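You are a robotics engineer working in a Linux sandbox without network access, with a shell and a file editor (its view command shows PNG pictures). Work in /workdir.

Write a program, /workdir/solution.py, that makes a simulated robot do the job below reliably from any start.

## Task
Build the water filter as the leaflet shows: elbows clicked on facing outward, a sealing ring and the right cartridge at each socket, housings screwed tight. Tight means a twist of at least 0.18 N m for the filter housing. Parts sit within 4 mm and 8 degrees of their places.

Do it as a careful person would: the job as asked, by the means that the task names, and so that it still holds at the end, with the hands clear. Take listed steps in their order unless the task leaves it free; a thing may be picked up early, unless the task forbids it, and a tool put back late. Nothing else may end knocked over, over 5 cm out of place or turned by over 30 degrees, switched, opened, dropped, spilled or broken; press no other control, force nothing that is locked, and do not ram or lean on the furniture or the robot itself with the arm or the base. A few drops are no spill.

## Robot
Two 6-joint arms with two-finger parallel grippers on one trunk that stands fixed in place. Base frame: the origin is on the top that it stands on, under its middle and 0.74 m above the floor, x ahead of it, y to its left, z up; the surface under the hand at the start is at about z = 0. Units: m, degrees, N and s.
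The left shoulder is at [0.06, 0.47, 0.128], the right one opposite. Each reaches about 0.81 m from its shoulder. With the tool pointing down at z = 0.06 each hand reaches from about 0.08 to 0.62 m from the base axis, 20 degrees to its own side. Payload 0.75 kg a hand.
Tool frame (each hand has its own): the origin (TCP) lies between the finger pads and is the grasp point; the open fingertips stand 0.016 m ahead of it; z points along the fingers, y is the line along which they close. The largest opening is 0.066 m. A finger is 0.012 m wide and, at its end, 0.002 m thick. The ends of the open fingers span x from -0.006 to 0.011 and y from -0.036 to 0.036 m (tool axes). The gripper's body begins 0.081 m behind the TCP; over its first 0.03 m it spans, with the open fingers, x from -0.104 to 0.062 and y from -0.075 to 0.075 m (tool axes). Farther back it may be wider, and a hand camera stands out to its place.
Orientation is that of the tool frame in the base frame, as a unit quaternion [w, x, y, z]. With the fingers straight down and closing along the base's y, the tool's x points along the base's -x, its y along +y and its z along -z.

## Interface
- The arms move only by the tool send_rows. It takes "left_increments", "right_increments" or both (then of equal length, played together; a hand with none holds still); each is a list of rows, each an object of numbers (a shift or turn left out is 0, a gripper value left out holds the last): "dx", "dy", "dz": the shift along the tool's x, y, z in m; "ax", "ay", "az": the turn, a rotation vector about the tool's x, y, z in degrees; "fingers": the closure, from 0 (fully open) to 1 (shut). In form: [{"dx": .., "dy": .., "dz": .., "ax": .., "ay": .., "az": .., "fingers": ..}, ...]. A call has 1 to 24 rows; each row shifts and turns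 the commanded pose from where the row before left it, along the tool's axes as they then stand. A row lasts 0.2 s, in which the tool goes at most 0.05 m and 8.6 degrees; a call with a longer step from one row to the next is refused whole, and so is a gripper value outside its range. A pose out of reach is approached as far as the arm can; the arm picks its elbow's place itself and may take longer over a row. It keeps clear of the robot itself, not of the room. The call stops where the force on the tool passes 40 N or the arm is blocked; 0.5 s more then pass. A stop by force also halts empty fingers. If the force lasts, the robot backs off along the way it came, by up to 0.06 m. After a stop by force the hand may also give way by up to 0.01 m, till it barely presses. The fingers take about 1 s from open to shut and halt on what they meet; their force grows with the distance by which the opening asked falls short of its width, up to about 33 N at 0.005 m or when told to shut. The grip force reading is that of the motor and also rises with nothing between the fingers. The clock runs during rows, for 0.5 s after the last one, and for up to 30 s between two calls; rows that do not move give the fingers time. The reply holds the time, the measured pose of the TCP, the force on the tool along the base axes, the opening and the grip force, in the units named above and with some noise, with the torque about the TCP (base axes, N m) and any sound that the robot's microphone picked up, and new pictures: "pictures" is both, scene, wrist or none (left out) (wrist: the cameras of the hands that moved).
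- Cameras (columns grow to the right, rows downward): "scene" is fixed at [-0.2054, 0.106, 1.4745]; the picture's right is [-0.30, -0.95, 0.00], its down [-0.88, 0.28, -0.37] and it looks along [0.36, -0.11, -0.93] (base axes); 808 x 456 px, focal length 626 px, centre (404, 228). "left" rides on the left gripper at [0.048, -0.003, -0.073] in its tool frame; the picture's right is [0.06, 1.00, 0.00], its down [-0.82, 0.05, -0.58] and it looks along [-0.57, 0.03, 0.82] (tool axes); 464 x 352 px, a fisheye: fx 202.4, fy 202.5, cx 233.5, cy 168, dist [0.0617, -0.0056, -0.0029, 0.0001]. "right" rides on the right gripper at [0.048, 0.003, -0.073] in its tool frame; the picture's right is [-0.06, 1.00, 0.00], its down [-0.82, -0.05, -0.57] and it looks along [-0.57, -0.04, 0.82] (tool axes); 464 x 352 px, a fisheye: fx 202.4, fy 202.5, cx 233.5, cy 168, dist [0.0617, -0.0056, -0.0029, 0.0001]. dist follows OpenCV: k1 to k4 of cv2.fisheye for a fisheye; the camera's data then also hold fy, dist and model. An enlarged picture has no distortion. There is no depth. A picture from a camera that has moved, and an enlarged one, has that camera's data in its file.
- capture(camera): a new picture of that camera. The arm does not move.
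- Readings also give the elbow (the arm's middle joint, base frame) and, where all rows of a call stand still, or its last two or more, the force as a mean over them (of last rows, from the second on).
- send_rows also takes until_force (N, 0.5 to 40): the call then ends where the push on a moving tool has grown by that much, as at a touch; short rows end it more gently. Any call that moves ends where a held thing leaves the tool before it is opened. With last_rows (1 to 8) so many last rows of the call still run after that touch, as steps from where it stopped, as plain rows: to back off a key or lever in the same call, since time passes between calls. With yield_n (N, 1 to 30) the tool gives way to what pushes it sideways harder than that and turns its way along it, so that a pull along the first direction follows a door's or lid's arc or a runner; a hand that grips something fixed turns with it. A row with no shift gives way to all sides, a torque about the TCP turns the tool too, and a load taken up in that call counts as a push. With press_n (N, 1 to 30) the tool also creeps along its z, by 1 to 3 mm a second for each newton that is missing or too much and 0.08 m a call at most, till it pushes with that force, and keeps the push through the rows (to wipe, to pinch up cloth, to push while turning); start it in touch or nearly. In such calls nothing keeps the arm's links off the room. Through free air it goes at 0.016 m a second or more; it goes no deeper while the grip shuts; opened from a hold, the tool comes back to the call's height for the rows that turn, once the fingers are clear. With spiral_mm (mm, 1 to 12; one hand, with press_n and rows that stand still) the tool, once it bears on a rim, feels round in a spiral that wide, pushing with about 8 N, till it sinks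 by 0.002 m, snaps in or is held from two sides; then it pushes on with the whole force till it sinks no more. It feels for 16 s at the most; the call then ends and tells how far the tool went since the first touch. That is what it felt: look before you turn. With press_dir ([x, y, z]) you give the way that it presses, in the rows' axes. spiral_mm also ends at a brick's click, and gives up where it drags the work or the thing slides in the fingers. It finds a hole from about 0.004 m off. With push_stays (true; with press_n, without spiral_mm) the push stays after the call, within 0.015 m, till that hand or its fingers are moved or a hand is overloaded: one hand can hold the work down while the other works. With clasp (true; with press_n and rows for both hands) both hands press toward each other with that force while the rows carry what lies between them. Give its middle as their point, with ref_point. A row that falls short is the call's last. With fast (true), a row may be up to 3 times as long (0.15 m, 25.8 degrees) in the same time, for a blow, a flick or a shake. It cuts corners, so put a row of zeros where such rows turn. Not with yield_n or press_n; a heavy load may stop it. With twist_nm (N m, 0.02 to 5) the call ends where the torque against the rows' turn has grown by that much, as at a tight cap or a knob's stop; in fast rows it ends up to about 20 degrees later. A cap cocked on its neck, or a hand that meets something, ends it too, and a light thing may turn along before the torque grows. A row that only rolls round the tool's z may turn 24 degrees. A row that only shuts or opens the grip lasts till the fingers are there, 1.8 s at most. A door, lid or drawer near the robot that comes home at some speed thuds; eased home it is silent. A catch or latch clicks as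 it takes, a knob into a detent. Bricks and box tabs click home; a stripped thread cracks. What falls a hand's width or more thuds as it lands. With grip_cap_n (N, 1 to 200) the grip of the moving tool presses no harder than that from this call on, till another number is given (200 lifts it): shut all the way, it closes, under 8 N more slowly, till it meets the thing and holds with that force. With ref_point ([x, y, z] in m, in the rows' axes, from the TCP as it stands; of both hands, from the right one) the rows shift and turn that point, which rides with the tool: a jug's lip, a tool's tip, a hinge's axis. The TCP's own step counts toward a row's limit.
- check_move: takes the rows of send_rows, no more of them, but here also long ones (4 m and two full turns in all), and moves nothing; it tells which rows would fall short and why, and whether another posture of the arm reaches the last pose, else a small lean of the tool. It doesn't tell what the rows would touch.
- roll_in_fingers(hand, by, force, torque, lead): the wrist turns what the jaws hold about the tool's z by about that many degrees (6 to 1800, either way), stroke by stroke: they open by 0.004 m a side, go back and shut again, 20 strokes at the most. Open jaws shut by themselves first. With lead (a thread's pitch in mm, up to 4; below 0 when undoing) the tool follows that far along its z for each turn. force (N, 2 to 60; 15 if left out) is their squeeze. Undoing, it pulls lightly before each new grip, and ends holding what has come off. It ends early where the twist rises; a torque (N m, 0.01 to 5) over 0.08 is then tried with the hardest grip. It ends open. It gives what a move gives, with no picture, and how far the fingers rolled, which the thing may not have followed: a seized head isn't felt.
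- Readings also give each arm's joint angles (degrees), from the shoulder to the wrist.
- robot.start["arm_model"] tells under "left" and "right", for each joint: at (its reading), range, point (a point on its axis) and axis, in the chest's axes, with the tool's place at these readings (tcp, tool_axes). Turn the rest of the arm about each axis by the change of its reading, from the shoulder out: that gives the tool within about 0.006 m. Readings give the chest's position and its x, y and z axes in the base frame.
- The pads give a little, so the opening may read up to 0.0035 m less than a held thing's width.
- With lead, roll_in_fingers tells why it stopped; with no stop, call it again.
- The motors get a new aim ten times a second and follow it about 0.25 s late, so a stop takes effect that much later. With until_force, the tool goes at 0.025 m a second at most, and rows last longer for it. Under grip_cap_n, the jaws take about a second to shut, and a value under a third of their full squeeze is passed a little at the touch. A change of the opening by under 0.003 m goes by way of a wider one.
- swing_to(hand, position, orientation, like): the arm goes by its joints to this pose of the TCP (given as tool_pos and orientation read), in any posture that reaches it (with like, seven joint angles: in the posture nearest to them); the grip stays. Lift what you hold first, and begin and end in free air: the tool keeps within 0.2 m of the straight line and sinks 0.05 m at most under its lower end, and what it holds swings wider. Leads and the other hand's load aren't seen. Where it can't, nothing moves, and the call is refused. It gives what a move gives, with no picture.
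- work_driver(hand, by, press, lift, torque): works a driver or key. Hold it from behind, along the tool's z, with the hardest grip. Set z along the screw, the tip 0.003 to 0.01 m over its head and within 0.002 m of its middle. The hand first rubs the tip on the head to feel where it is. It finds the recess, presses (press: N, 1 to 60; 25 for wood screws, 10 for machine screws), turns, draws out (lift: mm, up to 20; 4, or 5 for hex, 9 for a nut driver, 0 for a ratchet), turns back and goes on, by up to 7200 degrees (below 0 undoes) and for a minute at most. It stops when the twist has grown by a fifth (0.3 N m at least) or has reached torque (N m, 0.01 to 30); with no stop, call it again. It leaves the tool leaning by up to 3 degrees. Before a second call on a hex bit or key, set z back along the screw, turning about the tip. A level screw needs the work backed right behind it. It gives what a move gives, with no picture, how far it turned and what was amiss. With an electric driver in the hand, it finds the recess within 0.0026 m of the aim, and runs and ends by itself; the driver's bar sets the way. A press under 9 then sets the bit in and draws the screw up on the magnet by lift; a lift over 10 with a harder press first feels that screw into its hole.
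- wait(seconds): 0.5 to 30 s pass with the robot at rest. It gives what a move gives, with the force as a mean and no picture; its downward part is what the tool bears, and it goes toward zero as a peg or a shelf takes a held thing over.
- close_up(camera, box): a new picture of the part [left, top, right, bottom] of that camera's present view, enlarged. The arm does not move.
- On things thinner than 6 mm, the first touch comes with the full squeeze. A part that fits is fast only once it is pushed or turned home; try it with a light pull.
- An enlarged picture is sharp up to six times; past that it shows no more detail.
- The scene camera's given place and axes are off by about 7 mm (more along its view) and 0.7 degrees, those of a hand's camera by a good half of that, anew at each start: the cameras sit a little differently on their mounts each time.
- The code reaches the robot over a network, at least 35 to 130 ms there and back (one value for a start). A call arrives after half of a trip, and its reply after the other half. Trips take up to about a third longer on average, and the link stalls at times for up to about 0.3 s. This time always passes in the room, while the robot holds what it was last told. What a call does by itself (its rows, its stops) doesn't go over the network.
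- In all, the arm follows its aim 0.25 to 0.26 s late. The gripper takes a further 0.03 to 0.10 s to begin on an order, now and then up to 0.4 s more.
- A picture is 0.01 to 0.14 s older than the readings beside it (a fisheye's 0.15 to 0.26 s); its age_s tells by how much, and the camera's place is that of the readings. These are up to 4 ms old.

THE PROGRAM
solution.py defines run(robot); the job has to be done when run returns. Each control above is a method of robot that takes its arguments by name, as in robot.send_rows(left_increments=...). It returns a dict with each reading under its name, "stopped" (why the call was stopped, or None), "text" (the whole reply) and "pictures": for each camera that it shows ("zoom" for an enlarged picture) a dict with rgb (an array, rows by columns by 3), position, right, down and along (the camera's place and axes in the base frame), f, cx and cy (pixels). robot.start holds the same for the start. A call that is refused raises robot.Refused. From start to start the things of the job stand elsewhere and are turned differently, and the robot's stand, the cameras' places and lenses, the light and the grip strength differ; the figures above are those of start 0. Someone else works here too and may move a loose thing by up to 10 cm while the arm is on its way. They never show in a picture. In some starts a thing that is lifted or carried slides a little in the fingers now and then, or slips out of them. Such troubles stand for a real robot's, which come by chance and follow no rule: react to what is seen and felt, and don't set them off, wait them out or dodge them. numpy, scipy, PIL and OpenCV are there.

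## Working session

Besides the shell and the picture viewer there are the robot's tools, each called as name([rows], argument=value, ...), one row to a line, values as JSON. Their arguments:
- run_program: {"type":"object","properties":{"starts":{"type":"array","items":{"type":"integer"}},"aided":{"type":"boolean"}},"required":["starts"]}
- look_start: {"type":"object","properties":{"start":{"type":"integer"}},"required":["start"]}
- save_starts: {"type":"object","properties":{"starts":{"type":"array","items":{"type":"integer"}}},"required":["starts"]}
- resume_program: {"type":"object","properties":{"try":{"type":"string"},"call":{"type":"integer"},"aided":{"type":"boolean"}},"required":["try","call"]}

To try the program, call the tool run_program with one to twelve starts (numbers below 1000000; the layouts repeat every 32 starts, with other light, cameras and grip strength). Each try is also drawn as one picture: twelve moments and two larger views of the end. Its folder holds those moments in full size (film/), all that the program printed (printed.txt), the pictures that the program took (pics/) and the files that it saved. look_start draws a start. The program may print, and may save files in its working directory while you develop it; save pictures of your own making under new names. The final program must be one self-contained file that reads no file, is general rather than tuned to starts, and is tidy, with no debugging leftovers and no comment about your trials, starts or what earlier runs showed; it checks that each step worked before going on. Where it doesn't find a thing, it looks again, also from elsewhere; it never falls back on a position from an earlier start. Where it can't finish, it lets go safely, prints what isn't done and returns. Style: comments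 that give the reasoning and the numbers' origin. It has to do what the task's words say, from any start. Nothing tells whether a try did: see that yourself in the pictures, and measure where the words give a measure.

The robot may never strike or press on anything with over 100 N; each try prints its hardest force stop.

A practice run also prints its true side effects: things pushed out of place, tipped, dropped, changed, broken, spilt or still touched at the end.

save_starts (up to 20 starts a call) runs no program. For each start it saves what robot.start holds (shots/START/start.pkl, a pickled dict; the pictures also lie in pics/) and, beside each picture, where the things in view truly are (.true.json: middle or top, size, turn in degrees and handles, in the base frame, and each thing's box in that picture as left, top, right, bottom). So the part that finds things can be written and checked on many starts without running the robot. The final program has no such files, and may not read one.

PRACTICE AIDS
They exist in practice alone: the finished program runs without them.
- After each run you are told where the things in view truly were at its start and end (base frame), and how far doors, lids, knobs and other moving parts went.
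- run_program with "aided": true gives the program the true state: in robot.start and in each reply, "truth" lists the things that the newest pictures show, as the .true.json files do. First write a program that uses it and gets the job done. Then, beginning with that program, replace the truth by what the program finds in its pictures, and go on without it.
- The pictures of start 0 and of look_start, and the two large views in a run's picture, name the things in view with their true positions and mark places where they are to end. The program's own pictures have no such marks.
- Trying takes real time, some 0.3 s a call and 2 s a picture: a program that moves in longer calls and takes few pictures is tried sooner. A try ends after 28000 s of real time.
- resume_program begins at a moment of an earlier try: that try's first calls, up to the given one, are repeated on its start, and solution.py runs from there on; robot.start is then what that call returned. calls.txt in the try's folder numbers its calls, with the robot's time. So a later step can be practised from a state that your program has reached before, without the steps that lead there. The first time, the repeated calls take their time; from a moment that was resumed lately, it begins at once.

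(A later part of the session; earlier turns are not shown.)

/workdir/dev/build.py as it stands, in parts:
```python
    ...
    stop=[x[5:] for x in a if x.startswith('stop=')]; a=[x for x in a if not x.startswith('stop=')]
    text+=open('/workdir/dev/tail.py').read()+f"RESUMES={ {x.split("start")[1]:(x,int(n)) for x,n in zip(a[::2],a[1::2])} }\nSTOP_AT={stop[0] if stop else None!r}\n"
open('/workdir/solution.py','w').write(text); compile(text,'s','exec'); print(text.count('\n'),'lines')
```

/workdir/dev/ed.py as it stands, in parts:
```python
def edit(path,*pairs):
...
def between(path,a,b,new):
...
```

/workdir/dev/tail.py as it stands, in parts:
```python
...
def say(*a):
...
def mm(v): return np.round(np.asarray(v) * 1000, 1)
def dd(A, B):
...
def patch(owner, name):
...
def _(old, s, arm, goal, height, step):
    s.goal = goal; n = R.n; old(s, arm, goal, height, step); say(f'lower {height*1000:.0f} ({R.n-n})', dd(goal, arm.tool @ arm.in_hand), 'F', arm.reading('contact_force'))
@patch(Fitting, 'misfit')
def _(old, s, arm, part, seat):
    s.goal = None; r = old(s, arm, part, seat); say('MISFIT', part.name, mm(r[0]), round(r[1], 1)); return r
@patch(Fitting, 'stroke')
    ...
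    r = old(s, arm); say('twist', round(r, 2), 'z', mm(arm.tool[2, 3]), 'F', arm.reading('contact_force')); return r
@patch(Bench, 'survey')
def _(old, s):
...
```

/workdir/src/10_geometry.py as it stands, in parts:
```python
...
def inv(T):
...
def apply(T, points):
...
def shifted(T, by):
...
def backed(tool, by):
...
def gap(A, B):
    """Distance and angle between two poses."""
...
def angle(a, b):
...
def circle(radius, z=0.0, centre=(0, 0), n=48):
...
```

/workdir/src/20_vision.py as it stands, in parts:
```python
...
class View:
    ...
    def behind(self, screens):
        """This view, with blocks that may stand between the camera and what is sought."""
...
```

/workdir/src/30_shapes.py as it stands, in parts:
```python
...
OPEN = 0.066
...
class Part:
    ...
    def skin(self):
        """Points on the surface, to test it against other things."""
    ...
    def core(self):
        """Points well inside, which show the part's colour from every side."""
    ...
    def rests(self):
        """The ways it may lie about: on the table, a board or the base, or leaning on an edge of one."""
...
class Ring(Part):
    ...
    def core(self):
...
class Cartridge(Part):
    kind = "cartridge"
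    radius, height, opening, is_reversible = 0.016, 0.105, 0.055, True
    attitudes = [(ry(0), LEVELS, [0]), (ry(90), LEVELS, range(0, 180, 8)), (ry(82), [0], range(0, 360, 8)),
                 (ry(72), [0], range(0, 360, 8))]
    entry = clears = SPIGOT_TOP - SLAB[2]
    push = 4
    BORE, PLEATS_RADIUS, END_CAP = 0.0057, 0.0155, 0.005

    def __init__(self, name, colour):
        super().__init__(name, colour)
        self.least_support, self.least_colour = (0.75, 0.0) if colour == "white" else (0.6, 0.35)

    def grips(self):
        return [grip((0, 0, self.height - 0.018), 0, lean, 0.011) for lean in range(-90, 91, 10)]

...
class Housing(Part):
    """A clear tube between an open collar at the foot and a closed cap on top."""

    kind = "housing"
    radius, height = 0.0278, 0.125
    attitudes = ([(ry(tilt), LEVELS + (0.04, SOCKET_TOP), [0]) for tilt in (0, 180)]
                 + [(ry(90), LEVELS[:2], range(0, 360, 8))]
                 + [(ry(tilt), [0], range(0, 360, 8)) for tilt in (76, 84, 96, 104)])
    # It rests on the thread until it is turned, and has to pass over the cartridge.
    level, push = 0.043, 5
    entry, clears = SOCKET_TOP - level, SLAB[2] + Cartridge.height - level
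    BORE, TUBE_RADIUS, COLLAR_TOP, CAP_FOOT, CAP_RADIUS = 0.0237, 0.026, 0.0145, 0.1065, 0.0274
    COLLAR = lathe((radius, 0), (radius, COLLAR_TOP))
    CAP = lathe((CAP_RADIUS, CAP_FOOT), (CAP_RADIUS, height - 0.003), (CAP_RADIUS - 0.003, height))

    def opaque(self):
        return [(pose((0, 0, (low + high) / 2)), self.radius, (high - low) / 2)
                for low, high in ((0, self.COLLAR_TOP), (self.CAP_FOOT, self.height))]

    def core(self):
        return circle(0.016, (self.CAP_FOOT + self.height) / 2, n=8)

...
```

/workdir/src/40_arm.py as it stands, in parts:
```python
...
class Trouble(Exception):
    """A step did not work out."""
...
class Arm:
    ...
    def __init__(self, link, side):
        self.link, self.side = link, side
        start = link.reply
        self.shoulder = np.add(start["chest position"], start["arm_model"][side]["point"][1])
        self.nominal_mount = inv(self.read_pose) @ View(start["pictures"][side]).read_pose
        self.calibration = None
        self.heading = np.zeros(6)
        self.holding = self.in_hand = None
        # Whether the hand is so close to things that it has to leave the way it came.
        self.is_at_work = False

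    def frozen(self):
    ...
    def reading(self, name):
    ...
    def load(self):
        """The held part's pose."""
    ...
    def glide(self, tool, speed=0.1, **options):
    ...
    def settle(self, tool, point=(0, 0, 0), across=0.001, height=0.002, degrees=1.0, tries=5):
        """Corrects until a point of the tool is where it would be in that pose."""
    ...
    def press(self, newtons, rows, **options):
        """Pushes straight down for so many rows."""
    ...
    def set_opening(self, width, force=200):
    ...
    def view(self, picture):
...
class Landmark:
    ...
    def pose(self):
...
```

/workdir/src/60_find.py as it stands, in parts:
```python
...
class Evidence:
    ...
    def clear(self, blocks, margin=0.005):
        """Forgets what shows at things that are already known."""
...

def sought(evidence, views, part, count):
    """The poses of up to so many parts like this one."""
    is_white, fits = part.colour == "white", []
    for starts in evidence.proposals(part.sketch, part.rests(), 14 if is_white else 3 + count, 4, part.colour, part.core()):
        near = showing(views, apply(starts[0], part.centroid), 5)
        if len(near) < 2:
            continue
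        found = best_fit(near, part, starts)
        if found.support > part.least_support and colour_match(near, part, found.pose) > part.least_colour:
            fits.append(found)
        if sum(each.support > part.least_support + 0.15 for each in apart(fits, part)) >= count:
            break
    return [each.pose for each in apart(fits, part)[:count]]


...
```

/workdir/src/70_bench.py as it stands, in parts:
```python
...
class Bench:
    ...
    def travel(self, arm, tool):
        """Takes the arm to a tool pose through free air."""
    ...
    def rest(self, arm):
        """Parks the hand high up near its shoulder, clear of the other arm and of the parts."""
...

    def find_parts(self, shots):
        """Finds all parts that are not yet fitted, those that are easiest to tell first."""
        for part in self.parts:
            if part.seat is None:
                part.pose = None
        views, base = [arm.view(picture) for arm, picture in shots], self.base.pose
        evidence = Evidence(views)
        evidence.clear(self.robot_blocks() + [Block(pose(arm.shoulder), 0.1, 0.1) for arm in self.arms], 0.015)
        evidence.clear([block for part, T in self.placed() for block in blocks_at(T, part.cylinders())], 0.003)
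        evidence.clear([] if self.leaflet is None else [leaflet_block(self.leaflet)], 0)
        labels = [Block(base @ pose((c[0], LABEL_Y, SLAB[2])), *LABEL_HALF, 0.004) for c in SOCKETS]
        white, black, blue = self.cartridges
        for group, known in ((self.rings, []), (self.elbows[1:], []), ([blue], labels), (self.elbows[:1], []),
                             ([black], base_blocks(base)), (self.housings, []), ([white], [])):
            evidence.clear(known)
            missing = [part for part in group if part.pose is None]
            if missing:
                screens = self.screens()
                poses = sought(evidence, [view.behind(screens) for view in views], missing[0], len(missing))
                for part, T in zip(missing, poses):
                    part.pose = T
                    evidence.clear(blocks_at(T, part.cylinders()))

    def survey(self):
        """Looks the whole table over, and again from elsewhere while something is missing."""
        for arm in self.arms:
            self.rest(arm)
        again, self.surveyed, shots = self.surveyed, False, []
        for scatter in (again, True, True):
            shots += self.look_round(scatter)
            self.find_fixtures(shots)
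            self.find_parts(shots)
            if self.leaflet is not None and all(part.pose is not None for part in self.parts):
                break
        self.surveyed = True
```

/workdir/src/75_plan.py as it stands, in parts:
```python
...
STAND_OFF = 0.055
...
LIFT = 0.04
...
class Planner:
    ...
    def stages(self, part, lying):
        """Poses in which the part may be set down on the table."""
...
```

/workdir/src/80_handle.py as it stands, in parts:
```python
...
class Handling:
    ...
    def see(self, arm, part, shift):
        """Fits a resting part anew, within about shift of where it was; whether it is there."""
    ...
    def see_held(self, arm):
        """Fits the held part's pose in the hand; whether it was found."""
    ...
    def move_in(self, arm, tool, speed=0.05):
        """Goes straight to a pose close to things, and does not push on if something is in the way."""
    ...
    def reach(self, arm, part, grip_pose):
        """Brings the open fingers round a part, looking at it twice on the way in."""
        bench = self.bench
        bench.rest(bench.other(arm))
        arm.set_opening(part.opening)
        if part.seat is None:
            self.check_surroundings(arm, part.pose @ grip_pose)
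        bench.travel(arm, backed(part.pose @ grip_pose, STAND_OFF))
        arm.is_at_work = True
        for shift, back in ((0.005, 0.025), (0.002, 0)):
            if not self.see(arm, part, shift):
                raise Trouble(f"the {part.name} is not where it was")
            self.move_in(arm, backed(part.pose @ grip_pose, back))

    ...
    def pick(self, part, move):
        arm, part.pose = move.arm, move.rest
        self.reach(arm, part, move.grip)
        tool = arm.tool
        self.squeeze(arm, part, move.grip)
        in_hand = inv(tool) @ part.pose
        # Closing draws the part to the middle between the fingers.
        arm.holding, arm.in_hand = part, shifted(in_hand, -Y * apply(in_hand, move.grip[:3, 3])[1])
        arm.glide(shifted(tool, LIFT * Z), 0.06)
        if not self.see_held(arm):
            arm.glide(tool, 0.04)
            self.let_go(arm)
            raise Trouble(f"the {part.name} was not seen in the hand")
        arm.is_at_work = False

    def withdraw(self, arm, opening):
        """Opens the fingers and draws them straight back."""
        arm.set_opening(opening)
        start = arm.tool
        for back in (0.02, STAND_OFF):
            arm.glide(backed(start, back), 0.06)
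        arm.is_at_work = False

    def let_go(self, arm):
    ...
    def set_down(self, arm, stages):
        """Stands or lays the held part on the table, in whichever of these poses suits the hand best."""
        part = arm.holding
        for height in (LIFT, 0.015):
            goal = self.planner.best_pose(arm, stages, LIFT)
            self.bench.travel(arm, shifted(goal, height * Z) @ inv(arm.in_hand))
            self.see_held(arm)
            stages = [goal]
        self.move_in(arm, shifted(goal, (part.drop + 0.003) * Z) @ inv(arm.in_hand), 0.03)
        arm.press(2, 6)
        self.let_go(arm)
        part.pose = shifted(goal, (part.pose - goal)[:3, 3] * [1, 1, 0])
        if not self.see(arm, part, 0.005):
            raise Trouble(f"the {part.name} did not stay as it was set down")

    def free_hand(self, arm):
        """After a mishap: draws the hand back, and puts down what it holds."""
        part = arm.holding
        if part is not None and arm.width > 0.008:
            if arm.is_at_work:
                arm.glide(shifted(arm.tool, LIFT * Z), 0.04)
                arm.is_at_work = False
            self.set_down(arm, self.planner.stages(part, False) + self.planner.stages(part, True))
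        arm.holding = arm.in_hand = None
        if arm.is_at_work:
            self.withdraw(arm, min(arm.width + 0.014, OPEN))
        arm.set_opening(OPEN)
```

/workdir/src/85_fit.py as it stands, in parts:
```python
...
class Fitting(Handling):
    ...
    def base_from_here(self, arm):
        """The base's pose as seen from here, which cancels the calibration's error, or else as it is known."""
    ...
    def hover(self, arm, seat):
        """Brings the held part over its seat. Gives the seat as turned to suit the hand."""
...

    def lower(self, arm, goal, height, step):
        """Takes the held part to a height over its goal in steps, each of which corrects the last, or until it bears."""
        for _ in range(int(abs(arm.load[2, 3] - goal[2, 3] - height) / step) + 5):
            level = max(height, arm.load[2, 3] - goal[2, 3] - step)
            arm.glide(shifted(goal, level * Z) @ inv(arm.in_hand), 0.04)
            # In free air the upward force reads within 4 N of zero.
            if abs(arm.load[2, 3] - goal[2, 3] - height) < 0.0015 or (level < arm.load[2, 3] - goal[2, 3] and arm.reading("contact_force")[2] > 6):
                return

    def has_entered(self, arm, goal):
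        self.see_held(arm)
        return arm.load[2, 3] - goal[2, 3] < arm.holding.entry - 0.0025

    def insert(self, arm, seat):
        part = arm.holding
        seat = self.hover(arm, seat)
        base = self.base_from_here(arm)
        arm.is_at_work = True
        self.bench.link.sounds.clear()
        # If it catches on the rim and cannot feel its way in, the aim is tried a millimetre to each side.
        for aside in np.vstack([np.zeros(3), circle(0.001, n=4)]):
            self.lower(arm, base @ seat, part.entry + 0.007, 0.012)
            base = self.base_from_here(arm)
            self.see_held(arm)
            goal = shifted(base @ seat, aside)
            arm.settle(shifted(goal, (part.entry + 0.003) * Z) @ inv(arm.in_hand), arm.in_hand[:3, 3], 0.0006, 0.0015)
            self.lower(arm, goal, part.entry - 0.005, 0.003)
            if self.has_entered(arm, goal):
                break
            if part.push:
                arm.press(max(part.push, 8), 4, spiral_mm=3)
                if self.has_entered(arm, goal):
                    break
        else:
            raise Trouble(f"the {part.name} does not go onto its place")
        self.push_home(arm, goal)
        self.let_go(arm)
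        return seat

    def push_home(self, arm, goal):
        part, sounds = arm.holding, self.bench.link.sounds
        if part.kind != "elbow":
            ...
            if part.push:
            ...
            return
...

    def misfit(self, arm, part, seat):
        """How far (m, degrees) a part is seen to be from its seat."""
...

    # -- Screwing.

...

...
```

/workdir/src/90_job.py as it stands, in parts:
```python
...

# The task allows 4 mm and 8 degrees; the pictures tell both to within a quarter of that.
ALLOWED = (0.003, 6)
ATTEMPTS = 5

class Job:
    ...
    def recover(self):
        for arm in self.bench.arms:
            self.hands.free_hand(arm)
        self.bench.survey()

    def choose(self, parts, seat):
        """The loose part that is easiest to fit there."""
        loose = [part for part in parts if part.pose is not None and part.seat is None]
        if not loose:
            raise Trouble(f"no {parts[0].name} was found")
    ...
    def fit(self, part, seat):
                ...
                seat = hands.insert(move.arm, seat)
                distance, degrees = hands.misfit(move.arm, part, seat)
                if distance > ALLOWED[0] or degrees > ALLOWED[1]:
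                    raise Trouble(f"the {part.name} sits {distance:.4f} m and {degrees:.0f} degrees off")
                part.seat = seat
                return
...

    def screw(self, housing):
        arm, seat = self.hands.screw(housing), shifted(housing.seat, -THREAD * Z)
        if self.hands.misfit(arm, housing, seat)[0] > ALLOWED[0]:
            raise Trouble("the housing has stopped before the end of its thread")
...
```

```bash
cd /workdir/dev; cat > e.py <<'E'
from ed import *
edit('30_shapes.py','radius, height = 0.0278, 0.125','radius, height = 0.0277, 0.125',
'0.0237, 0.026, 0.0145, 0.1065, 0.0274','0.0238, 0.026, 0.0148, 0.1058, 0.0275',
'(CAP_RADIUS, height - 0.003), (CAP_RADIUS - 0.003, height))','(CAP_RADIUS, height - 0.0036), (CAP_RADIUS - 0.0032, height - 0.0003))',
'0.016, 0.105, 0.055, True','0.0159, 0.105, 0.055, True','0.0057, 0.0155, 0.005','0.0057, 0.0154, 0.005')
edit('40_arm.py','''        # Whether the hand is so close to things that it has to leave the way it came.
        self.is_at_work = False
''','''        # While the hand is close to things: the free pose to which it can go straight back.
        self.retreat = None
''')
edit('60_find.py','''def sought(evidence, views, part, count):
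    """The poses of up to so many parts like this one."""
    is_white, fits = part.colour == "white", []
    for starts in evidence.proposals(part.sketch, part.rests(), 14 if is_white else 3 + count, 4, part.colour, part.core()):
''','''def sought(evidence, views, part, count, last_seen):
    """The poses of up to so many parts like this one. They are sought first where they were last seen."""
    places, fits = 14 if part.colour == "white" else 3 + count, []
    proposals = evidence.proposals(part.sketch, part.rests(), places, 4, part.colour, part.core())
    for starts in [[T] for T in last_seen if T is not None] + proposals:
''')
edit('70_bench.py','''    def find_parts(self, shots):''','''    def find_parts(self, shots, last_seen):''',
'''                poses = sought(evidence, [view.behind(screens) for view in views], missing[0], len(missing))
''','''                poses = sought(evidence, [view.behind(screens) for view in views], missing[0], len(missing),
                               [last_seen[part] for part in missing])
''','''        for scatter in (again, True, True):''','''        last_seen = {part: part.pose for part in self.parts}
        for scatter in (again, True, True):''','self.find_parts(shots)','self.find_parts(shots, last_seen)')
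edit('80_handle.py','''        bench.travel(arm, backed(part.pose @ grip_pose, STAND_OFF))
        arm.is_at_work = True
''','''        bench.travel(arm, backed(part.pose @ grip_pose, STAND_OFF))
        arm.retreat = arm.tool
''','''        arm.glide(shifted(tool, LIFT * Z), 0.06)
        if not self.see_held(arm):
            arm.glide(tool, 0.04)
            self.let_go(arm)
            raise Trouble(f"the {part.name} was not seen in the hand")
        arm.is_at_work = False
''','''        arm.retreat = shifted(tool, LIFT * Z)
        arm.glide(arm.retreat, 0.06)
        if not self.see_held(arm):
            arm.glide(tool, 0.04)
            self.let_go(arm)
            raise Trouble(f"the {part.name} was not seen in the hand")
        arm.retreat = None
''','''        start = arm.tool
        for back in (0.02, STAND_OFF):
            arm.glide(backed(start, back), 0.06)
        arm.is_at_work = False
''','''        start, arm.retreat = arm.tool, None
        for back in (0.02, STAND_OFF):
            arm.glide(backed(start, back), 0.06)
''','''        self.move_in(arm, shifted(goal, (part.drop + 0.003) * Z) @ inv(arm.in_hand), 0.03)
''','''        arm.retreat = arm.tool
        self.move_in(arm, shifted(goal, (part.drop + 0.003) * Z) @ inv(arm.in_hand), 0.03)
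''')
between('80_handle.py','    def free_hand(',None,'''    def lay_down(self, arm):
        """Lowers the held part onto whatever is below it: the last resort, where it cannot be set down properly."""
        lowest = apply(arm.load, arm.holding.skin())[:, 2].min()
        arm.glide(shifted(arm.tool, -lowest * Z), 0.04, until_force=6)
        self.let_go(arm)

    def free_hand(self, arm):
        """After a mishap: draws the hand back, and puts down what it holds."""
        if arm.width < 0.008:
            arm.holding = arm.in_hand = None
        if arm.holding is None:
            arm.set_opening(OPEN if arm.retreat is None else arm.width + 0.014)
        if arm.retreat is not None:
            retreat, arm.retreat = arm.retreat, None
            arm.glide(retreat, 0.05)
        if arm.holding is not None:
            self.set_down(arm, self.planner.stages(arm.holding, False) + self.planner.stages(arm.holding, True))
        arm.set_opening(OPEN)
''')
between('85_fit.py','    def lower(','    def push_home(','''    def lower(self, arm, goal, height, step):
        """Takes the held part to a height over its goal in steps, each of which corrects the last.

        Tells whether it got there rather than coming to bear on something."""
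        above = arm.load[2, 3] - goal[2, 3]
        for _ in range(int(abs(above - height) / step) + 5):
            level = max(height, above - step)
            arm.glide(shifted(goal, level * Z) @ inv(arm.in_hand), 0.04)
            above = arm.load[2, 3] - goal[2, 3]
            # In free air the upward force reads within 4 N of zero.
            if abs(above - height) < 0.0015 or (above - level > step / 4 and arm.reading("contact_force")[2] > 6):
                break
        return above < height + 0.004

    def has_entered(self, arm, goal):
        self.see_held(arm)
        return arm.load[2, 3] - goal[2, 3] < arm.holding.entry - 0.0025

    def insert(self, arm, seat):
        """Puts the held part onto its stem, socket or spigot. Gives the seat as turned to suit the hand."""
        part = arm.holding
        seat = self.hover(arm, seat)
        base, arm.retreat = self.base_from_here(arm), arm.tool
        self.bench.link.sounds.clear()
        # If it catches on the rim and cannot feel its way in, the aim is tried a millimetre to each side.
        for aside in np.vstack([np.zeros(3), circle(0.001, n=4)]):
            if not self.lower(arm, base @ seat, part.entry + 0.007, 0.012):
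                raise Trouble(f"something is in the way of the {part.name}")
            base = self.base_from_here(arm)
            self.see_held(arm)
            goal = shifted(base @ seat, aside)
            arm.settle(shifted(goal, (part.entry + 0.003) * Z) @ inv(arm.in_hand), arm.in_hand[:3, 3], 0.0006, 0.0015)
            self.lower(arm, goal, part.entry - 0.005, 0.003)
            if self.has_entered(arm, goal):
                break
            if part.push:
                arm.press(max(part.push, 8), 4, spiral_mm=3)
                if self.has_entered(arm, goal):
                    break
        else:
            raise Trouble(f"the {part.name} does not go onto its place")
        # The guide has centred it by now, better than any picture could.
        self.push_home(arm, shifted(goal, (arm.load - goal)[:3, 3] * [1, 1, 0]))
        self.let_go(arm)
        return seat

''')
between('85_fit.py','    def misfit(','    # -- Screwing.','''    def is_seated(self, arm, part, seat):
        """Looks at a part that the hand has just left on the base."""
        part.pose = goal = self.base_from_here(arm) @ seat
        if not self.see(arm, part, 0.003):
            raise Trouble(f"the {part.name} is not seen on its place")
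        miss = (part.pose - goal)[:3, 3]
        degrees = angle(part.pose[:3, 2], Z) if len(part.spins) > 1 else gap(goal, part.pose)[1]
        # The task allows 4 mm and 8 degrees. A part can only be this low where its guide centres it.
        return np.hypot(*miss[:2]) < 0.006 and miss[2] < 0.0035 and degrees < 6

''')
edit('90_job.py','''# The task allows 4 mm and 8 degrees; the pictures tell both to within a quarter of that.
ALLOWED = (0.003, 6)
''','','''                distance, degrees = hands.misfit(move.arm, part, seat)
                if distance > ALLOWED[0] or degrees > ALLOWED[1]:
                    raise Trouble(f"the {part.name} sits {distance:.4f} m and {degrees:.0f} degrees off")
''','''                if not hands.is_seated(move.arm, part, seat):
                    raise Trouble(f"the {part.name} does not sit right")
''','''        if self.hands.misfit(arm, housing, seat)[0] > ALLOWED[0]:''','''        if not self.hands.is_seated(arm, housing, seat):''',
'''                self.hands.free_hand(arm)
                self.bench.rest(arm)
''','''                try:
                    self.hands.free_hand(arm)
                finally:
                    if arm.holding is not None:
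                        self.hands.lay_down(arm)
                    self.bench.rest(arm)
''')
edit('dev/tail.py','''@patch(Fitting, 'misfit')
def _(old, s, arm, part, seat):
    s.goal = None; r = old(s, arm, part, seat); say('MISFIT', part.name, mm(r[0]), round(r[1], 1)); return r''','''@patch(Fitting, 'is_seated')
def _(old, s, arm, part, seat):
    s.goal = None; r = old(s, arm, part, seat); say('SEATED', part.name, r); return r''',
"n = R.n; old(s, arm, goal, height, step); say(f'lower {height*1000:.0f} ({R.n-n})', dd(goal, arm.tool @ arm.in_hand), 'F', arm.reading('contact_force'))",
"n = R.n; r = old(s, arm, goal, height, step); say(f'lower {height*1000:.0f} ({R.n-n})', dd(goal, arm.tool @ arm.in_hand), 'F', arm.reading('contact_force')); return r",
"@patch(Bench, 'survey')","""@patch(Calibration, 'sight')
def _(old, s, arm, view, mark):
    E = mark.pose; r = old(s, arm, view, mark)
    if mark is not s.base: say('board', arm.side, None if r is None else dd(E, r))
    return r
@patch(Bench, 'survey')""")
E
python3 e.py; python3 build.py; grep -n is_at_work ../src/*
```

```text
2602 lines
```

run_program(starts=[21,15])

```text
start 21: the program ran to its end; ended at 1492 s after 869 calls; force stops 0; side effects: none; picture: runs/028_start21/film.png
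truly, at the start (base frame, m): filter base middle [0.286, 0.008, 0.027], turned 6.0 degrees; sealing ring middle [0.248, 0.348, 0.023], turned 88.0 degrees; sediment cartridge middle [0.354, 0.262, 0.065], turned 88.0 degrees; sealing ring middle [0.244, 0.266, 0.023], turned 88.0 degrees; carbon cartridge middle [0.425, 0.179, 0.065], turned 113.0 degrees; sealing ring middle [0.241, 0.184, 0.023], turned 88.0 degrees; membrane cartridge middle [0.358, 0.384, 0.065], turned 161.0 degrees; filter housing middle [0.476, -0.299, 0.075], turned -88.0 degrees; filter housing middle [0.354, -0.379, 0.075], turned 94.0 degrees; filter housing middle [0.445, -0.504, 0.063], turned -98.0 degrees; blue elbow middle [0.313, -0.313, 0.028], turned -41.0 degrees; green elbow middle [0.271, -0.398, 0.028], turned 133.0 degrees; ribbed board middle [0.314, 0.264, 0.014], turned -92.0 degrees; leaflet middle [0.622, -0.043, 0.133], turned -89.0 degrees; peg board middle [0.366, -0.348, 0.012], turned -87.0 degrees
truly, at the end (base frame, m): filter base middle [0.286, 0.009, 0.027], turned 6.0 degrees; sealing ring middle [0.369, 0.039, 0.033], turned 96.0 degrees; sediment cartridge middle [0.199, 0.02, 0.083], turned -11.0 degrees; sealing ring middle [0.283, 0.029, 0.033], turned 153.0 degrees; carbon cartridge middle [0.284, 0.029, 0.083], turned 164.0 degrees; sealing ring middle [0.199, 0.02, 0.033], turned 5.0 degrees; membrane cartridge middle [0.369, 0.038, 0.083], turned -96.0 degrees; filter housing middle [0.369, 0.038, 0.097], turned -88.0 degrees; filter housing middle [0.284, 0.028, 0.097], turned 34.0 degrees; filter housing middle [0.198, 0.019, 0.097], turned -98.0 degrees; blue elbow middle [0.177, -0.05, 0.046], turned 6.0 degrees; green elbow middle [0.406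, -0.025, 0.046], turned 6.0 degrees; peg board middle [0.366, -0.348, 0.012], turned -87.0 degrees; ribbed board middle [0.314, 0.264, 0.014], turned -92.0 degrees; folded t-shirt middle [0.325, 0.7, 0.03], turned -89.0 degrees; red t-shirt middle [0.114, 0.692, 0.02], its own corners (two of the hem, then the upper outer ends) [[0.07, 0.713, 0.001], [0.101, 0.709, 0.002], [0.052, 0.722, 0.003], [0.144, 0.638, 0.001]], the middle of its top edge [0.121, 0.761, 0.002], 28% lying open
Trying again: the blue elbow is not where it was.
Trying again: the green elbow is not where it was.
Trying again: the green elbow is not where it was.
The filter is built.

start 15: the program ran to its end; ended at 1252 s after 806 calls; force stops 0; side effects: none; picture: runs/028_start15/film.png
truly, at the start (base frame, m): filter base middle [0.326, -0.065, 0.027], turned 21.0 degrees; sealing ring middle [0.298, 0.298, 0.023], turned 83.0 degrees; sediment cartridge middle [0.397, 0.203, 0.065], turned 83.0 degrees; sealing ring middle [0.288, 0.216, 0.023], turned 83.0 degrees; carbon cartridge middle [0.389, 0.129, 0.065], turned 83.0 degrees; sealing ring middle [0.278, 0.135, 0.023], turned 83.0 degrees; membrane cartridge middle [0.408, 0.415, 0.053], turned 69.0 degrees; filter housing middle [0.377, -0.252, 0.075], turned 96.0 degrees; filter housing middle [0.45, -0.341, 0.075], turned -146.0 degrees; filter housing middle [0.379, -0.506, 0.063], turned -31.0 degrees; blue elbow middle [0.284, -0.255, 0.028], turned 35.0 degrees; green elbow middle [0.223, -0.325, 0.028], turned 167.0 degrees; ribbed board middle [0.358, 0.208, 0.014], turned -97.0 degrees; peg board middle [0.346, -0.342, 0.012], turned -84.0 degrees; leaflet middle [0.629, -0.077, 0.133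], turned -90.0 degrees
truly, at the end (base frame, m): filter base middle [0.324, -0.068, 0.027], turned 21.0 degrees; sealing ring middle [0.236, -0.081, 0.033], turned -2.0 degrees; sediment cartridge middle [0.237, -0.081, 0.083], turned 148.0 degrees; sealing ring middle [0.318, -0.049, 0.033], turned -99.0 degrees; carbon cartridge middle [0.317, -0.05, 0.083], turned -77.0 degrees; membrane cartridge middle [0.397, -0.019, 0.083], turned -153.0 degrees; filter housing middle [0.317, -0.05, 0.097], turned -10.0 degrees; filter housing middle [0.397, -0.018, 0.097], turned -151.0 degrees; filter housing middle [0.237, -0.081, 0.097], turned 105.0 degrees; blue elbow middle [0.234, -0.153, 0.046], turned 22.0 degrees; green elbow middle [0.448, -0.069, 0.046], turned 20.0 degrees; peg board middle [0.346, -0.342, 0.012], turned -84.0 degrees; ribbed board middle [0.358, 0.208, 0.014], turned -97.0 degrees; folded t-shirt middle [0.325, 0.7, 0.03], turned -89.0 degrees; red t-shirt middle [0.114, 0.692, 0.02], its own corners (two of the hem, then the upper outer ends) [[0.07, 0.713, 0.001], [0.101, 0.709, 0.002], [0.052, 0.722, 0.003], [0.144, 0.638, 0.001]], the middle of its top edge [0.121, 0.761, 0.002], 28% lying open; folded t-shirt middle [0.333, 0.703, 0.01], turned -91.0 degrees
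Trying again: the filter housing has slipped out of the fingers.
The filter is built.
```

```bash
cd /workdir/dev; grep ">>" ../runs/028_start21/spy.txt | cut -c1-170 | awk '/STEP sealing/{f=1} !f' ; grep ">>" ../runs/028_start21/spy.txt | cut -c1-170 | awk '/STEP filter/{f=1} f'
```

```text
>> 75 board right [-1.7  0.7  1.2]mm [ 0.  -0.1  0. ]deg
>> 75 board right [-0.4 -1.5  0.4]mm [-0.1  0.1  0.1]deg
>> 75 board right [ 3.3 -1.4  1. ]mm [-0.1 -0.2 -0. ]deg
>> 75 board right [-2.3 -2.   0.4]mm [-0.1  0.2 -0.2]deg
>> 75 board right [-1.8  0.1 -0.2]mm [ 0.1  0.2 -0.1]deg
>> 75 board right [-0.6  2.   0.5]mm [ 0.2  0.1 -0.2]deg
>> 75 board right [ 1.4 -0.2  0.2]mm [0.1 0.  0.1]deg
>> 75 board right [ 0.4 -0.1 -0.3]mm [-0.1 -0.   0.1]deg
>> 75 board left None
>> 75 board left [-1.4  1.8  0.7]mm [-0.  -0.  -0.1]deg
>> 75 board left [1.9 1.2 0.4]mm [ 0.1 -0.   0.1]deg
>> 75 board left [-1.3  0.9 -0.3]mm [-0.   0.1  0.1]deg
>> 75 board left [-1.5 -1.5 -0.1]mm [-0.1  0.2  0.1]deg
>> 75 board left [ 0.1 -1.8  0.4]mm [-0.1  0.1  0.1]deg
>> 75 board left [ 1.7 -1.3  0.9]mm [-0.2 -0.   0. ]deg
>> 75 SURVEY 17s missing [] leaflet True [True, True] base [290.1   7.7] 6.1
>> 75 STEP blue elbow t=123.1 real=106 cpu=22
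>> 82 best_fit 0.68 colour 0.65 3
>> 82 TROUBLE the blue elbow is not where it was
>> 122 board left None
>> 122 board left [ 0.5 -0.1 -0.1]mm [0.  0.  0.2]deg
>> 122 board left [-0.9  0.5 -0.6]mm [-0.   0.1 -0.1]deg
>> 122 board left [-0.8  0.5 -0.4]mm [ 0.   0.1 -0.1]deg
>> 122 board left [-0.2  0.  -0.6]mm [-0.1 -0.   0.1]deg
>> 122 board left [ 0.5 -0.9 -0.2]mm [-0. -0.  0.]deg
>> 122 board left [ 0.6 -1.   0.1]mm [-0.1  0.  -0. ]deg
>> 122 board right [-0.  -0.1 -0.3]mm [-0.   0.1 -0. ]deg
>> 122 board right [ 1.4 -2.1 -0.3]mm [ 0.   0.  -0.1]deg
>> 122 board right [-1.4 -1.7  0.7]mm [-0.1  0.1 -0.1]deg
>> 122 board right [-1.6  0.4 -0.1]mm [ 0.1  0.1 -0.1]deg
>> 122 board right [-0.8  2.6 -0. ]mm [ 0.2  0.1 -0.1]deg
>> 122 board right [ 0.  -0.6 -0.1]mm [-0.   0.   0.1]deg
>> 122 board right [1.4 1.3 0.5]mm [ 0.1 -0.1  0.1]deg
>> 122 SURVEY 15s missing [] leaflet True [True, True] base [290.8   8.2] 6.0
>> 122 STEP blue elbow t=224.4 real=192 cpu=39
>> 129 best_fit 0.69 colour 0.77 3
>> 129 inspect blue elbow [ 5.1  1.1 -0. ]mm [-2.7 -6.4  2.8]deg tilt 1 mid [ 323.5 -313.4   29.5]
>> 129 PLAN blue elbow [ 323.5 -313.4   29.5] tilt 1 cost 2.0 right lean 21 grip 20  0s
>> 132 around fil 0.91/0.9 fil 0.89/0.2 fil 0.78/0.3
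>> 134 see True sup 0.96 n155 [ 1.2 -0.5  2.2]mm [-0.4  1.7 -0.2]deg
>> 136 see True sup 0.96 n155 [0.9 0.4 0.2]mm [-0.1 -0.6  0. ]deg
>> 140 held True sup 0.99 n111 tool-in-part [ 0.4 -0.1  1.4] [-0.4  0.1 -1.3] w 0.0177 
>> 142 base sup 1.00 n156 [-1.2  1.6  0.8]mm [ 0.1 -0.1  0.1]deg local [-0.4  1.1  0.8]mm [ 0.1 -0.1  0.2]deg
>> 143 held True sup 0.91 n106 tool-in-part [ 0.1  0.1 -0. ] [ 1.   0.4 -0.1] w 0.0177 
>> 145 held True sup 0.91 n106 tool-in-part [-0.1  0.   0.2] [ 0.1 -0.1 -0. ] w 0.0177 
>> 146 base sup 0.98 n150 [-0.2  2.   1.1]mm [ 0.1 -0.2  0.2]deg local [0.1 1.3 1.1]mm [ 0.1 -0.2  0.2]deg
>> 147 lower 21 (1) [-0.5  0.1 20.7]mm [ 0.1 -0.2 -0.2]deg F [-0.1  0.7  1.2]
>> 148 base sup 0.99 n154 [-0.5  1.1  0.7]mm [ 0.1 -0.1  0.2]deg local [-0.2  0.8  0.7]mm [ 0.1 -0.1  0.1]deg
>> 149 held True sup 0.92 n106 tool-in-part [ 0.   0.  -0.1] [-0.1  0.   0. ] w 0.0177 foot [-0.4 -0.1 20.4]mm [-0.  -0.2 -0.2]deg
>> 157 lower 9 (3) [ 1.   0.6 10.2]mm [ 0.2 -0.   0.3]deg F [1.1 2.1 2.3]
>> 158 held True sup 0.90 n104 tool-in-part [-0.  0.  0.] [-0.  -0.1 -0.1] w 0.0177 foot [ 1.   0.6 10.2]mm [0.1 0.  0.2]deg
>> 163 base sup 0.98 n260 [-0.1  0.4  1.1]mm [ 0.1 -0.2  0. ]deg local [0.1 0.3 1.1]mm [ 0.1 -0.2  0. ]deg
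>> 164 see True sup 0.93 n152 [ 2.8  1.2 -2.7]mm [ 0.  -1.1 -0.1]deg
>> 164 SEATED blue elbow True
>> 164 STEP green elbow t=293.6 real=253 cpu=44
>> 172 best_fit 0.46 colour 0.85 3
>> 172 TROUBLE the green elbow is not where it was
>> 211 board right [-0.3 -1.3 -0.8]mm [ 0.2  0.  -0.1]deg
>> 211 board right [-1.   0.9 -0.9]mm [ 0.2  0.1 -0.1]deg
>> 211 board right [ 1.   1.7 -0.1]mm [ 0.1 -0.  -0. ]deg
>> 211 board right [-0.1  0.6 -0.3]mm [ 0.   0.  -0.1]deg
>> 211 board right [ 0.   0.7 -0.3]mm [0. 0. 0.]deg
>> 211 board left [-0.3  0.6 -0.2]mm [0.  0.  0.2]deg
>> 211 board left [ 1.2  0.4 -0.2]mm [ 0.1 -0.   0. ]deg
>> 211 board left [-0.5  0.3 -0.3]mm [ 0.   0.1 -0.2]deg
>> 211 board left [-0.3  1.2 -0.1]mm [0.1 0.1 0. ]deg
>> 211 board left [-0.5 -0.7 -0.3]mm [-0.1  0.1  0. ]deg
>> 211 board left [ 0.1 -1.5  0.6]mm [-0.1  0.1  0. ]deg
>> 211 board left None
>> 211 SURVEY 14s missing [] leaflet True [True, True] base [289.7   9. ] 6.0
>> 211 STEP green elbow t=372.6 real=325 cpu=62
>> 219 best_fit 0.44 colour 0.73 3
>> 219 TROUBLE the green elbow is not where it was
>> 259 board right [-0.4  0.5 -0.1]mm [0.  0.  0.2]deg
>> 259 board right [-1.6 -0.8 -0.2]mm [-0.   0.1  0. ]deg
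>> 259 board right [-1.5  0.3 -0.1]mm [ 0.   0.1 -0.1]deg
>> 259 board right [ 1.3  1.  -0. ]mm [ 0.1 -0.1 -0.1]deg
>> 259 board right [-0.   0.8 -0. ]mm [ 0.  0. -0.]deg
>> 259 board right [ 1.9 -0.7  0.5]mm [-0.1 -0.2 -0. ]deg
>> 259 board left [ 0.5 -0.4 -0.2]mm [0. 0. 0.]deg
>> 259 board left None
>> 259 board left [1.6 0.2 0.3]mm [ 0.  -0.1 -0.3]deg
>> 259 board left [-2.2  1.3 -0. ]mm [0.  0.2 0.2]deg
>> 259 board left [-1.5 -0.2 -0.3]mm [0.  0.1 0. ]deg
>> 259 board left [-1.  -1.   0.2]mm [-0.1  0.1  0. ]deg
>> 259 board left [-0.1 -0.8 -0.1]mm [-0.1  0.   0. ]deg
>> 259 SURVEY 12s missing [] leaflet True [True, True] base [290.2   8.6] 6.0
>> 259 STEP green elbow t=473.2 real=406 cpu=77
>> 267 best_fit 0.9 colour 0.93 3
>> 267 inspect green elbow [ 7.8 -4.1  2.8]mm [-15.7 -10.7  -0.5]deg tilt 2 mid [ 282.5 -401.    30.7]
>> 267 PLAN green elbow [ 282.5 -401.    30.7] tilt 2 cost 3.3 right lean 2 grip 0  0s
>> 270 around fil 0.91/0.8 fil 0.00/0.0 fil 0.90/0.8
>> 272 see True sup 1.00 n147 [-2.1 -0.3  3.6]mm [ 2.3  0.6 -0.9]deg
>> 274 see True sup 0.99 n149 [1.3 0.1 0.5]mm [ 0.1 -0.2  0.2]deg
>> 279 held True sup 1.00 n95 tool-in-part [-0.7  0.2 -0.2] [ 0.9 -0.7 -0.6] w 0.0324 
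>> 282 base sup 1.00 n265 [ 0.1 -2.3 -0.3]mm [-0.2  0.   0.1]deg local [ 0.  -1.6 -0.3]mm [-0.2  0.   0. ]deg
>> 283 held True sup 0.99 n101 tool-in-part [ 0.1 -0.6 -1. ] [-2.1 -0.5  0.5] w 0.0322 
>> 285 held True sup 1.00 n100 tool-in-part [-0.1 -0.1  0.2] [-0.2  0.1 -0.2] w 0.0322 
>> 286 base sup 0.98 n111 [ 0.6 -2.3 -0.4]mm [-0.1 -0.  -0.2]deg local [ 0.4 -1.3 -0.4]mm [-0.1 -0.   0. ]deg
>> 289 lower 21 (3) [-0.5 -1.4 19.7]mm [-0.2  0.1 -0. ]deg F [-3.7 -4.7 -2.1]
>> 290 base sup 0.98 n80 [ 0.2 -1.9 -0.4]mm [-0.1 -0.   0. ]deg local [ 0.1 -1.1 -0.4]mm [-0.1 -0.   0.1]deg
>> 291 held True sup 1.00 n100 tool-in-part [ 0.  -0.  -0.1] [-0.  -0.   0.1] w 0.0322 foot [-0.6 -1.3 19.9]mm [-0.2  0.1  0.1]deg
>> 298 lower 9 (4) [0.1 0.6 7.9]mm [ 0.4 -0.2 -0. ]deg F [5.2 7.9 0.8]
>> 299 held True sup 1.00 n100 tool-in-part [ 0.1  0.1 -0.2] [ 0.2 -0.1  0.1] w 0.0322 foot [0.  0.6 7.7]mm [ 0.3 -0.   0.1]deg
>> 304 base sup 0.96 n135 [ 0.6 -0.4  0.1]mm [-0.  0.  0.]deg local [ 0.3 -0.3  0.1]mm [-0.  0.  0.]deg
>> 305 see True sup 0.97 n120 [-1.1  1.1 -4.7]mm [-0.6  0.6  1. ]deg
>> 305 SEATED green elbow True
>> 525 STEP filter housing t=839.4 real=791 cpu=104
>> 525 PLAN filter housing [ 481.8 -300.5   75.2] tilt 1 cost 2.2 right lean 29 grip 30  0s
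>> 529 around fil 0.00/0.0 fil 0.87/1.0 fil 0.95/0.6
>> 531 see True sup 0.95 n193 [-0.1 -0.8 -0. ]mm [-0.3 -0.9  0. ]deg
>> 533 see True sup 0.98 n198 [0.2 0.4 0.2]mm [ 0.1 -0.1 -0. ]deg
>> 537 held True sup 0.94 n169 tool-in-part [-0.8 -0.1  0. ] [ 0.  -0.1 -0. ] w 0.0536 
>> 539 base sup 0.99 n105 [ 0.9  0.4 -0. ]mm [ 0.  -0.1  0.2]deg local [ 0.5  0.2 -0. ]mm [ 0.  -0.1  0. ]deg
>> 540 held True sup 0.88 n159 tool-in-part [-0.   0.1 -0. ] [ 0.  0. -0.] w 0.0536 
>> 542 held True sup 0.93 n168 tool-in-part [ 0.1 -0.1 -0. ] [-0.1 -0.   0.1] w 0.0536 
>> 552 lower 13 (10) [ 2.6 -1.7 12.3]mm [-0.2 -0.2 -0.2]deg F [-1.  -3.1 -2.9]
>> 553 held True sup 0.83 n122 tool-in-part [-0.2  0.1  0.1] [ 0.1  0.1 -0. ] w 0.0536 foot [ 2.6 -1.6 12.3]mm [-0.1 -0.2 -0.2]deg
>> 561 lower 1 (3) [0.  0.2 1.5]mm [-0.  -0.2  0.2]deg F [ 0.4 -2.5  0.3]
>> 562 held True sup 0.82 n121 tool-in-part [-0.1  0.   0. ] [ 0.  0. -0.] w 0.0536 foot [0.  0.2 1.5]mm [-0.  -0.3  0.2]deg
>> 563 lower 1 (1) [ 0.2 -0.1  1.3]mm [-0.  -0.3  0.2]deg F [-1.3 -1.8 -0.4]
>> 568 see True sup 0.83 n144 [ 1.5 -0.1 -2.1]mm [-0.6  0.2 -0. ]deg
>> 568 SEATED filter housing True
>> 568 SCREW
>> 568 stroke left 19 lean 7
>> 572 see True sup 0.71 n109 [-0.6  0.1  0.1]mm [-0.1  1.  -0. ]deg
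>> 574 see True sup 0.77 n121 [ 0.2  0.5 -0.4]mm [ 0.3 -0.1 -0. ]deg
>> 581 twist 0.11 z 155.3 F [ 1.2 -1.5  3. ]
>> 589 twist 0.09 z 152.9 F [-5.1  7.5  1.7]
>> 595 twist -0.0 z 152.2 F [-3.2  4.5 -4.4]
>> 596 twist -0.02 z 151.9 F [ 5.8 -9.   0. ]
>> 597 twist -0.05 z 152.0 F [ 6.1 -9.5  0.3]
>> 598 twist -0.06 z 152.0 F [ 7.  -9.1  0.3]
>> 599 twist 0.08 z 151.9 F [ 3.3 -3.5  0. ]
>> 600 twist 0.06 z 151.8 F [ 3.3 -3.7 -0.2]
>> 601 twist 0.12 z 151.8 F [ 2.4 -2.6  0.3]
>> 602 twist 0.06 z 151.9 F [ 2.7 -3.9 -0.1]
>> 603 twist 0.07 z 151.8 F [ 4.  -4.4 -0.4]
>> 610 twist 0.01 z 149.9 F [-6.3  9.9 -0.2]
>> 616 twist 0.02 z 150.1 F [-2.2  4.2 -6. ]
>> 617 twist 0.01 z 150.0 F [ 5.4 -7.3 -0.6]
>> 618 twist -0.05 z 150.1 F [ 5.6 -8.1  0.1]
>> 619 twist -0.04 z 150.0 F [ 5.3 -8.5  0.5]
>> 620 twist 0.01 z 150.0 F [ 2.7 -3.9 -5.9]
>> 621 twist 0.04 z 149.9 F [ 5.8 -6.2 -0.5]
>> 622 twist 0.04 z 149.9 F [ 3.4 -4.1 -5.7]
>> 623 twist -0.09 z 149.8 F [ 4.9 -7.5 -0.2]
>> 624 twist 0.02 z 149.8 F [ 4.5 -5.8 -1.5]
>> 631 twist 0.05 z 148.2 F [-0.8  3.2 -0.1]
>> 637 twist -0.0 z 148.9 F [-2.   5.2 -3.7]
>> 638 twist 0.06 z 148.8 F [ 4.6 -6.1 -4.6]
>> 639 twist -0.04 z 148.7 F [ 4.3 -6.4 -4.3]
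>> 640 twist 0.08 z 148.7 F [ 3.  -5.7 -0.6]
>> 641 twist 0.11 z 148.7 F [ 4.1 -7.  -0.1]
>> 642 twist 0.12 z 148.6 F [ 4.  -7.1 -0.1]
>> 643 twist 0.2 z 148.6 F [ 5.2 -8.6  0. ]
>> 644 twist 0.27 z 148.6 F [ 5.  -8.7  0.9]
>> 645 twist 0.41 z 148.7 F [ 4.5 -8.8  0.2]
>> 650 see True sup 0.73 n115 [ 2.   2.1 -0.1]mm [ 0.5  0.6 -0. ]deg
>> 650 SEATED filter housing True
>> 650 STEP filter housing t=1078.2 real=1089 cpu=109
>> 650 PLAN filter housing [ 360.4 -380.9   77.3] tilt 1 cost 1.8 right lean 19 grip 20  0s
>> 654 around fil 0.89/1.0 fil 1.00/0.1
>> 656 see True sup 0.91 n166 [-0.2 -0.1  3.6]mm [ 0.6  0.3 -0. ]deg
>> 658 see True sup 0.91 n179 [ 0.2  0.2 -0.3]mm [ 0.1  0.  -0. ]deg
>> 662 held True sup 0.94 n171 tool-in-part [-0.1 -0.   1.1] [ 0.1  0.  -0. ] w 0.0548 
>> 664 base sup 0.99 n72 [1.3 0.8 0.3]mm [ 0.1 -0.1 -0.1]deg local [0.8 0.6 0.3]mm [ 0.1 -0.1 -0. ]deg
>> 665 held True sup 0.85 n153 tool-in-part [-0.3 -0.1  0.2] [ 0.  0. -0.] w 0.0548 
>> 667 held True sup 0.91 n164 tool-in-part [ 0.1 -0.1 -0. ] [-0.1 -0.1  0. ] w 0.0548 
>> 668 base sup 1.00 n115 [1.5 0.7 0. ]mm [ 0.1 -0.2  0.1]deg local [1.1 0.4 0. ]mm [ 0.1 -0.2  0. ]deg
>> 677 lower 13 (9) [ 0.9 -1.6 11.2]mm [-0.3 -0.1  0.4]deg F [-0.8 -3.2 -1.7]
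>> 678 base sup 1.00 n126 [ 0.8  0.4 -0.2]mm [ 0.  -0.1  0.1]deg local [ 0.4  0.2 -0.2]mm [ 0.  -0.1  0. ]deg
>> 679 held True sup 0.82 n120 tool-in-part [-0.1  0.1  0.1] [ 0.1 -0.  -0. ] w 0.0548 foot [ 0.7 -1.6 11.4]mm [-0.2 -0.1  0.4]deg
>> 688 lower 1 (4) [0.8 0.9 0.6]mm [ 0.2  0.1 -0.2]deg F [ 2.   5.8 -0.8]
>> 689 held True sup 0.85 n126 tool-in-part [ 0.2  0.  -0.1] [ 0.  -0.4 -0. ] w 0.0548 foot [0.3 0.5 0.6]mm [-0.1  0.5 -0.2]deg
>> 690 lower 1 (1) [-0.1 -0.5  1.2]mm [-0.3 -0.2  0.3]deg F [ 3.4  7.1 -0.3]
>> 695 base sup 1.00 n138 [ 0.5 -0.3 -0.1]mm [-0.  -0.   0.1]deg local [ 0.2 -0.2 -0.1]mm [-0. -0.  0.]deg
>> 696 see True sup 0.84 n145 [-0.1  0.1 -0.5]mm [-0.5  0.  -0. ]deg
>> 696 SEATED filter housing True
>> 696 SCREW
>> 696 stroke left 19 lean 0
>> 700 see True sup 0.88 n121 [ 0.8 -0.5  0.4]mm [ 0.2 -0.   0. ]deg
>> 704 see True sup 0.89 n124 [-0.3 -0.1 -0.9]mm [-0.   0.2  0. ]deg
>> 713 twist 0.05 z 154.3 F [ 3.2 -5.2  5.4]
>> 722 twist 0.06 z 152.4 F [ 4.3 -7.3 -0.2]
>> 730 twist 0.04 z 151.5 F [ 0.9 -2.3  6.4]
>> 741 twist 0.02 z 151.2 F [-1.1 -0.3 10. ]
>> 747 twist -0.11 z 148.3 F [-0.4  1.9 -0.1]
>> 748 twist 0.1 z 148.3 F [-1.1  3.2  0.1]
>> 749 twist 0.22 z 148.3 F [-1.6  2.   0.8]
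>> 750 twist 0.34 z 148.3 F [-2.4  2.7  0.6]
>> 755 base sup 1.00 n124 [ 0.6 -0.3 -0. ]mm [-0.  -0.  -0.1]deg local [ 0.3 -0.1 -0. ]mm [-0. -0. -0.]deg
>> 756 see True sup 0.81 n108 [-0.4  0.1  0.1]mm [0.4 0.1 0. ]deg
>> 756 SEATED filter housing True
>> 756 STEP filter housing t=1279.3 real=1313 cpu=114
>> 756 PLAN filter housing [ 450.8 -507.2   64.2] tilt 1 cost 1.6 right lean 9 grip 10  0s
>> 760 around fil 0.97/1.0
>> 762 see True sup 0.92 n144 [-1.6 -0.2  1.5]mm [ 0.3  0.1 -0. ]deg
>> 767 see True sup 0.92 n151 [ 0.3 -0.4  0.6]mm [-0.1 -0.2  0. ]deg
>> 772 held True sup 0.81 n118 tool-in-part [ 1.1 -0.1 -0.3] [ 0.1 -0.  -0. ] w 0.0542 
>> 774 base sup 0.98 n55 [ 0.1 -0.4 -0. ]mm [-0. -0.  0.]deg local [ 0.  -0.3 -0. ]mm [-0. -0. -0.]deg
>> 775 held True sup 0.89 n130 tool-in-part [-0.3  0.1  0.2] [ 0.   0.1 -0. ] w 0.0542 
>> 777 held True sup 0.83 n124 tool-in-part [ 0.1 -0.  -0.1] [-0.2  0.   0. ] w 0.0542 
>> 778 base sup 0.99 n156 [-0.9  0.4 -0.1]mm [0.  0.1 0.1]deg local [-0.4  0.3 -0.1]mm [0.  0.1 0. ]deg
>> 788 lower 13 (10) [-1.9 -1.  11.3]mm [-0.2  0.3 -0. ]deg F [ 0.8 -0.1 -3.2]
>> 789 base sup 0.93 n85 [-2.   0.  -0.4]mm [0.  0.2 0. ]deg local [-1.1  0.1 -0.4]mm [0.  0.2 0. ]deg
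>> 790 held True sup 0.85 n125 tool-in-part [-0.2  0.1  0.3] [ 0.2  0.  -0. ] w 0.0542 foot [-2.2 -0.9 11.6]mm [-0.1  0.4 -0. ]deg
>> 799 lower 1 (4) [0.6 0.5 0.7]mm [0.  0.1 0.5]deg F [0.2 4.6 2.1]
>> 800 held True sup 0.86 n124 tool-in-part [-0.  0.  0.] [-0.1  0.1  0. ] w 0.0541 foot [0.9 0.3 0.7]mm [-0.1 -0.   0.5]deg
>> 801 lower 1 (1) [0.3 0.7 0.3]mm [ 0.  -0.2  0.3]deg F [1.6 6.4 6.7]
>> 806 base sup 0.92 n102 [-1.6 -0.6 -0.3]mm [-0.1  0.1  0. ]deg local [-1.  -0.4 -0.3]mm [-0.1  0.1 -0. ]deg
>> 807 see True sup 0.84 n136 [1.7 0.4 0.1]mm [-0.5  0.1  0. ]deg
>> 807 SEATED filter housing True
>> 807 SCREW
>> 807 stroke left 19 lean 0
>> 811 see True sup 0.80 n113 [ 0.  -0.6  0.7]mm [0.4 0.6 0. ]deg
>> 813 see True sup 0.91 n125 [ 0.9  0.  -0.7]mm [ 0.  -0.5 -0. ]deg
>> 821 twist 0.02 z 154.5 F [ 0.4 -4.4  4.2]
>> 829 twist 0.02 z 153.9 F [ 0.4 -0.5  6.5]
>> 838 twist 0.06 z 152.8 F [-1.   1.6 -0.4]
>> 846 twist 0.06 z 149.7 F [-0.1 -2.6  5.4]
>> 855 twist -0.11 z 149.3 F [-1.3  4.5  0.9]
>> 856 twist 0.1 z 149.3 F [-0.1  1.  -0.1]
>> 857 twist 0.23 z 149.3 F [-1.2  4.6 -0.6]
>> 858 twist 0.35 z 149.3 F [-2.2  4.4  1.3]
>> 863 base sup 0.96 n104 [-0.7  0.3  0. ]mm [ 0.   0.  -0.3]deg local [-0.4  0.1  0. ]mm [ 0.   0.  -0.1]deg
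>> 864 see True sup 0.86 n114 [1.  0.3 0. ]mm [ 0.3 -0.2 -0. ]deg
>> 864 SEATED filter housing True
>> 869 END t=1491.8 real=1527 cpu=120
```

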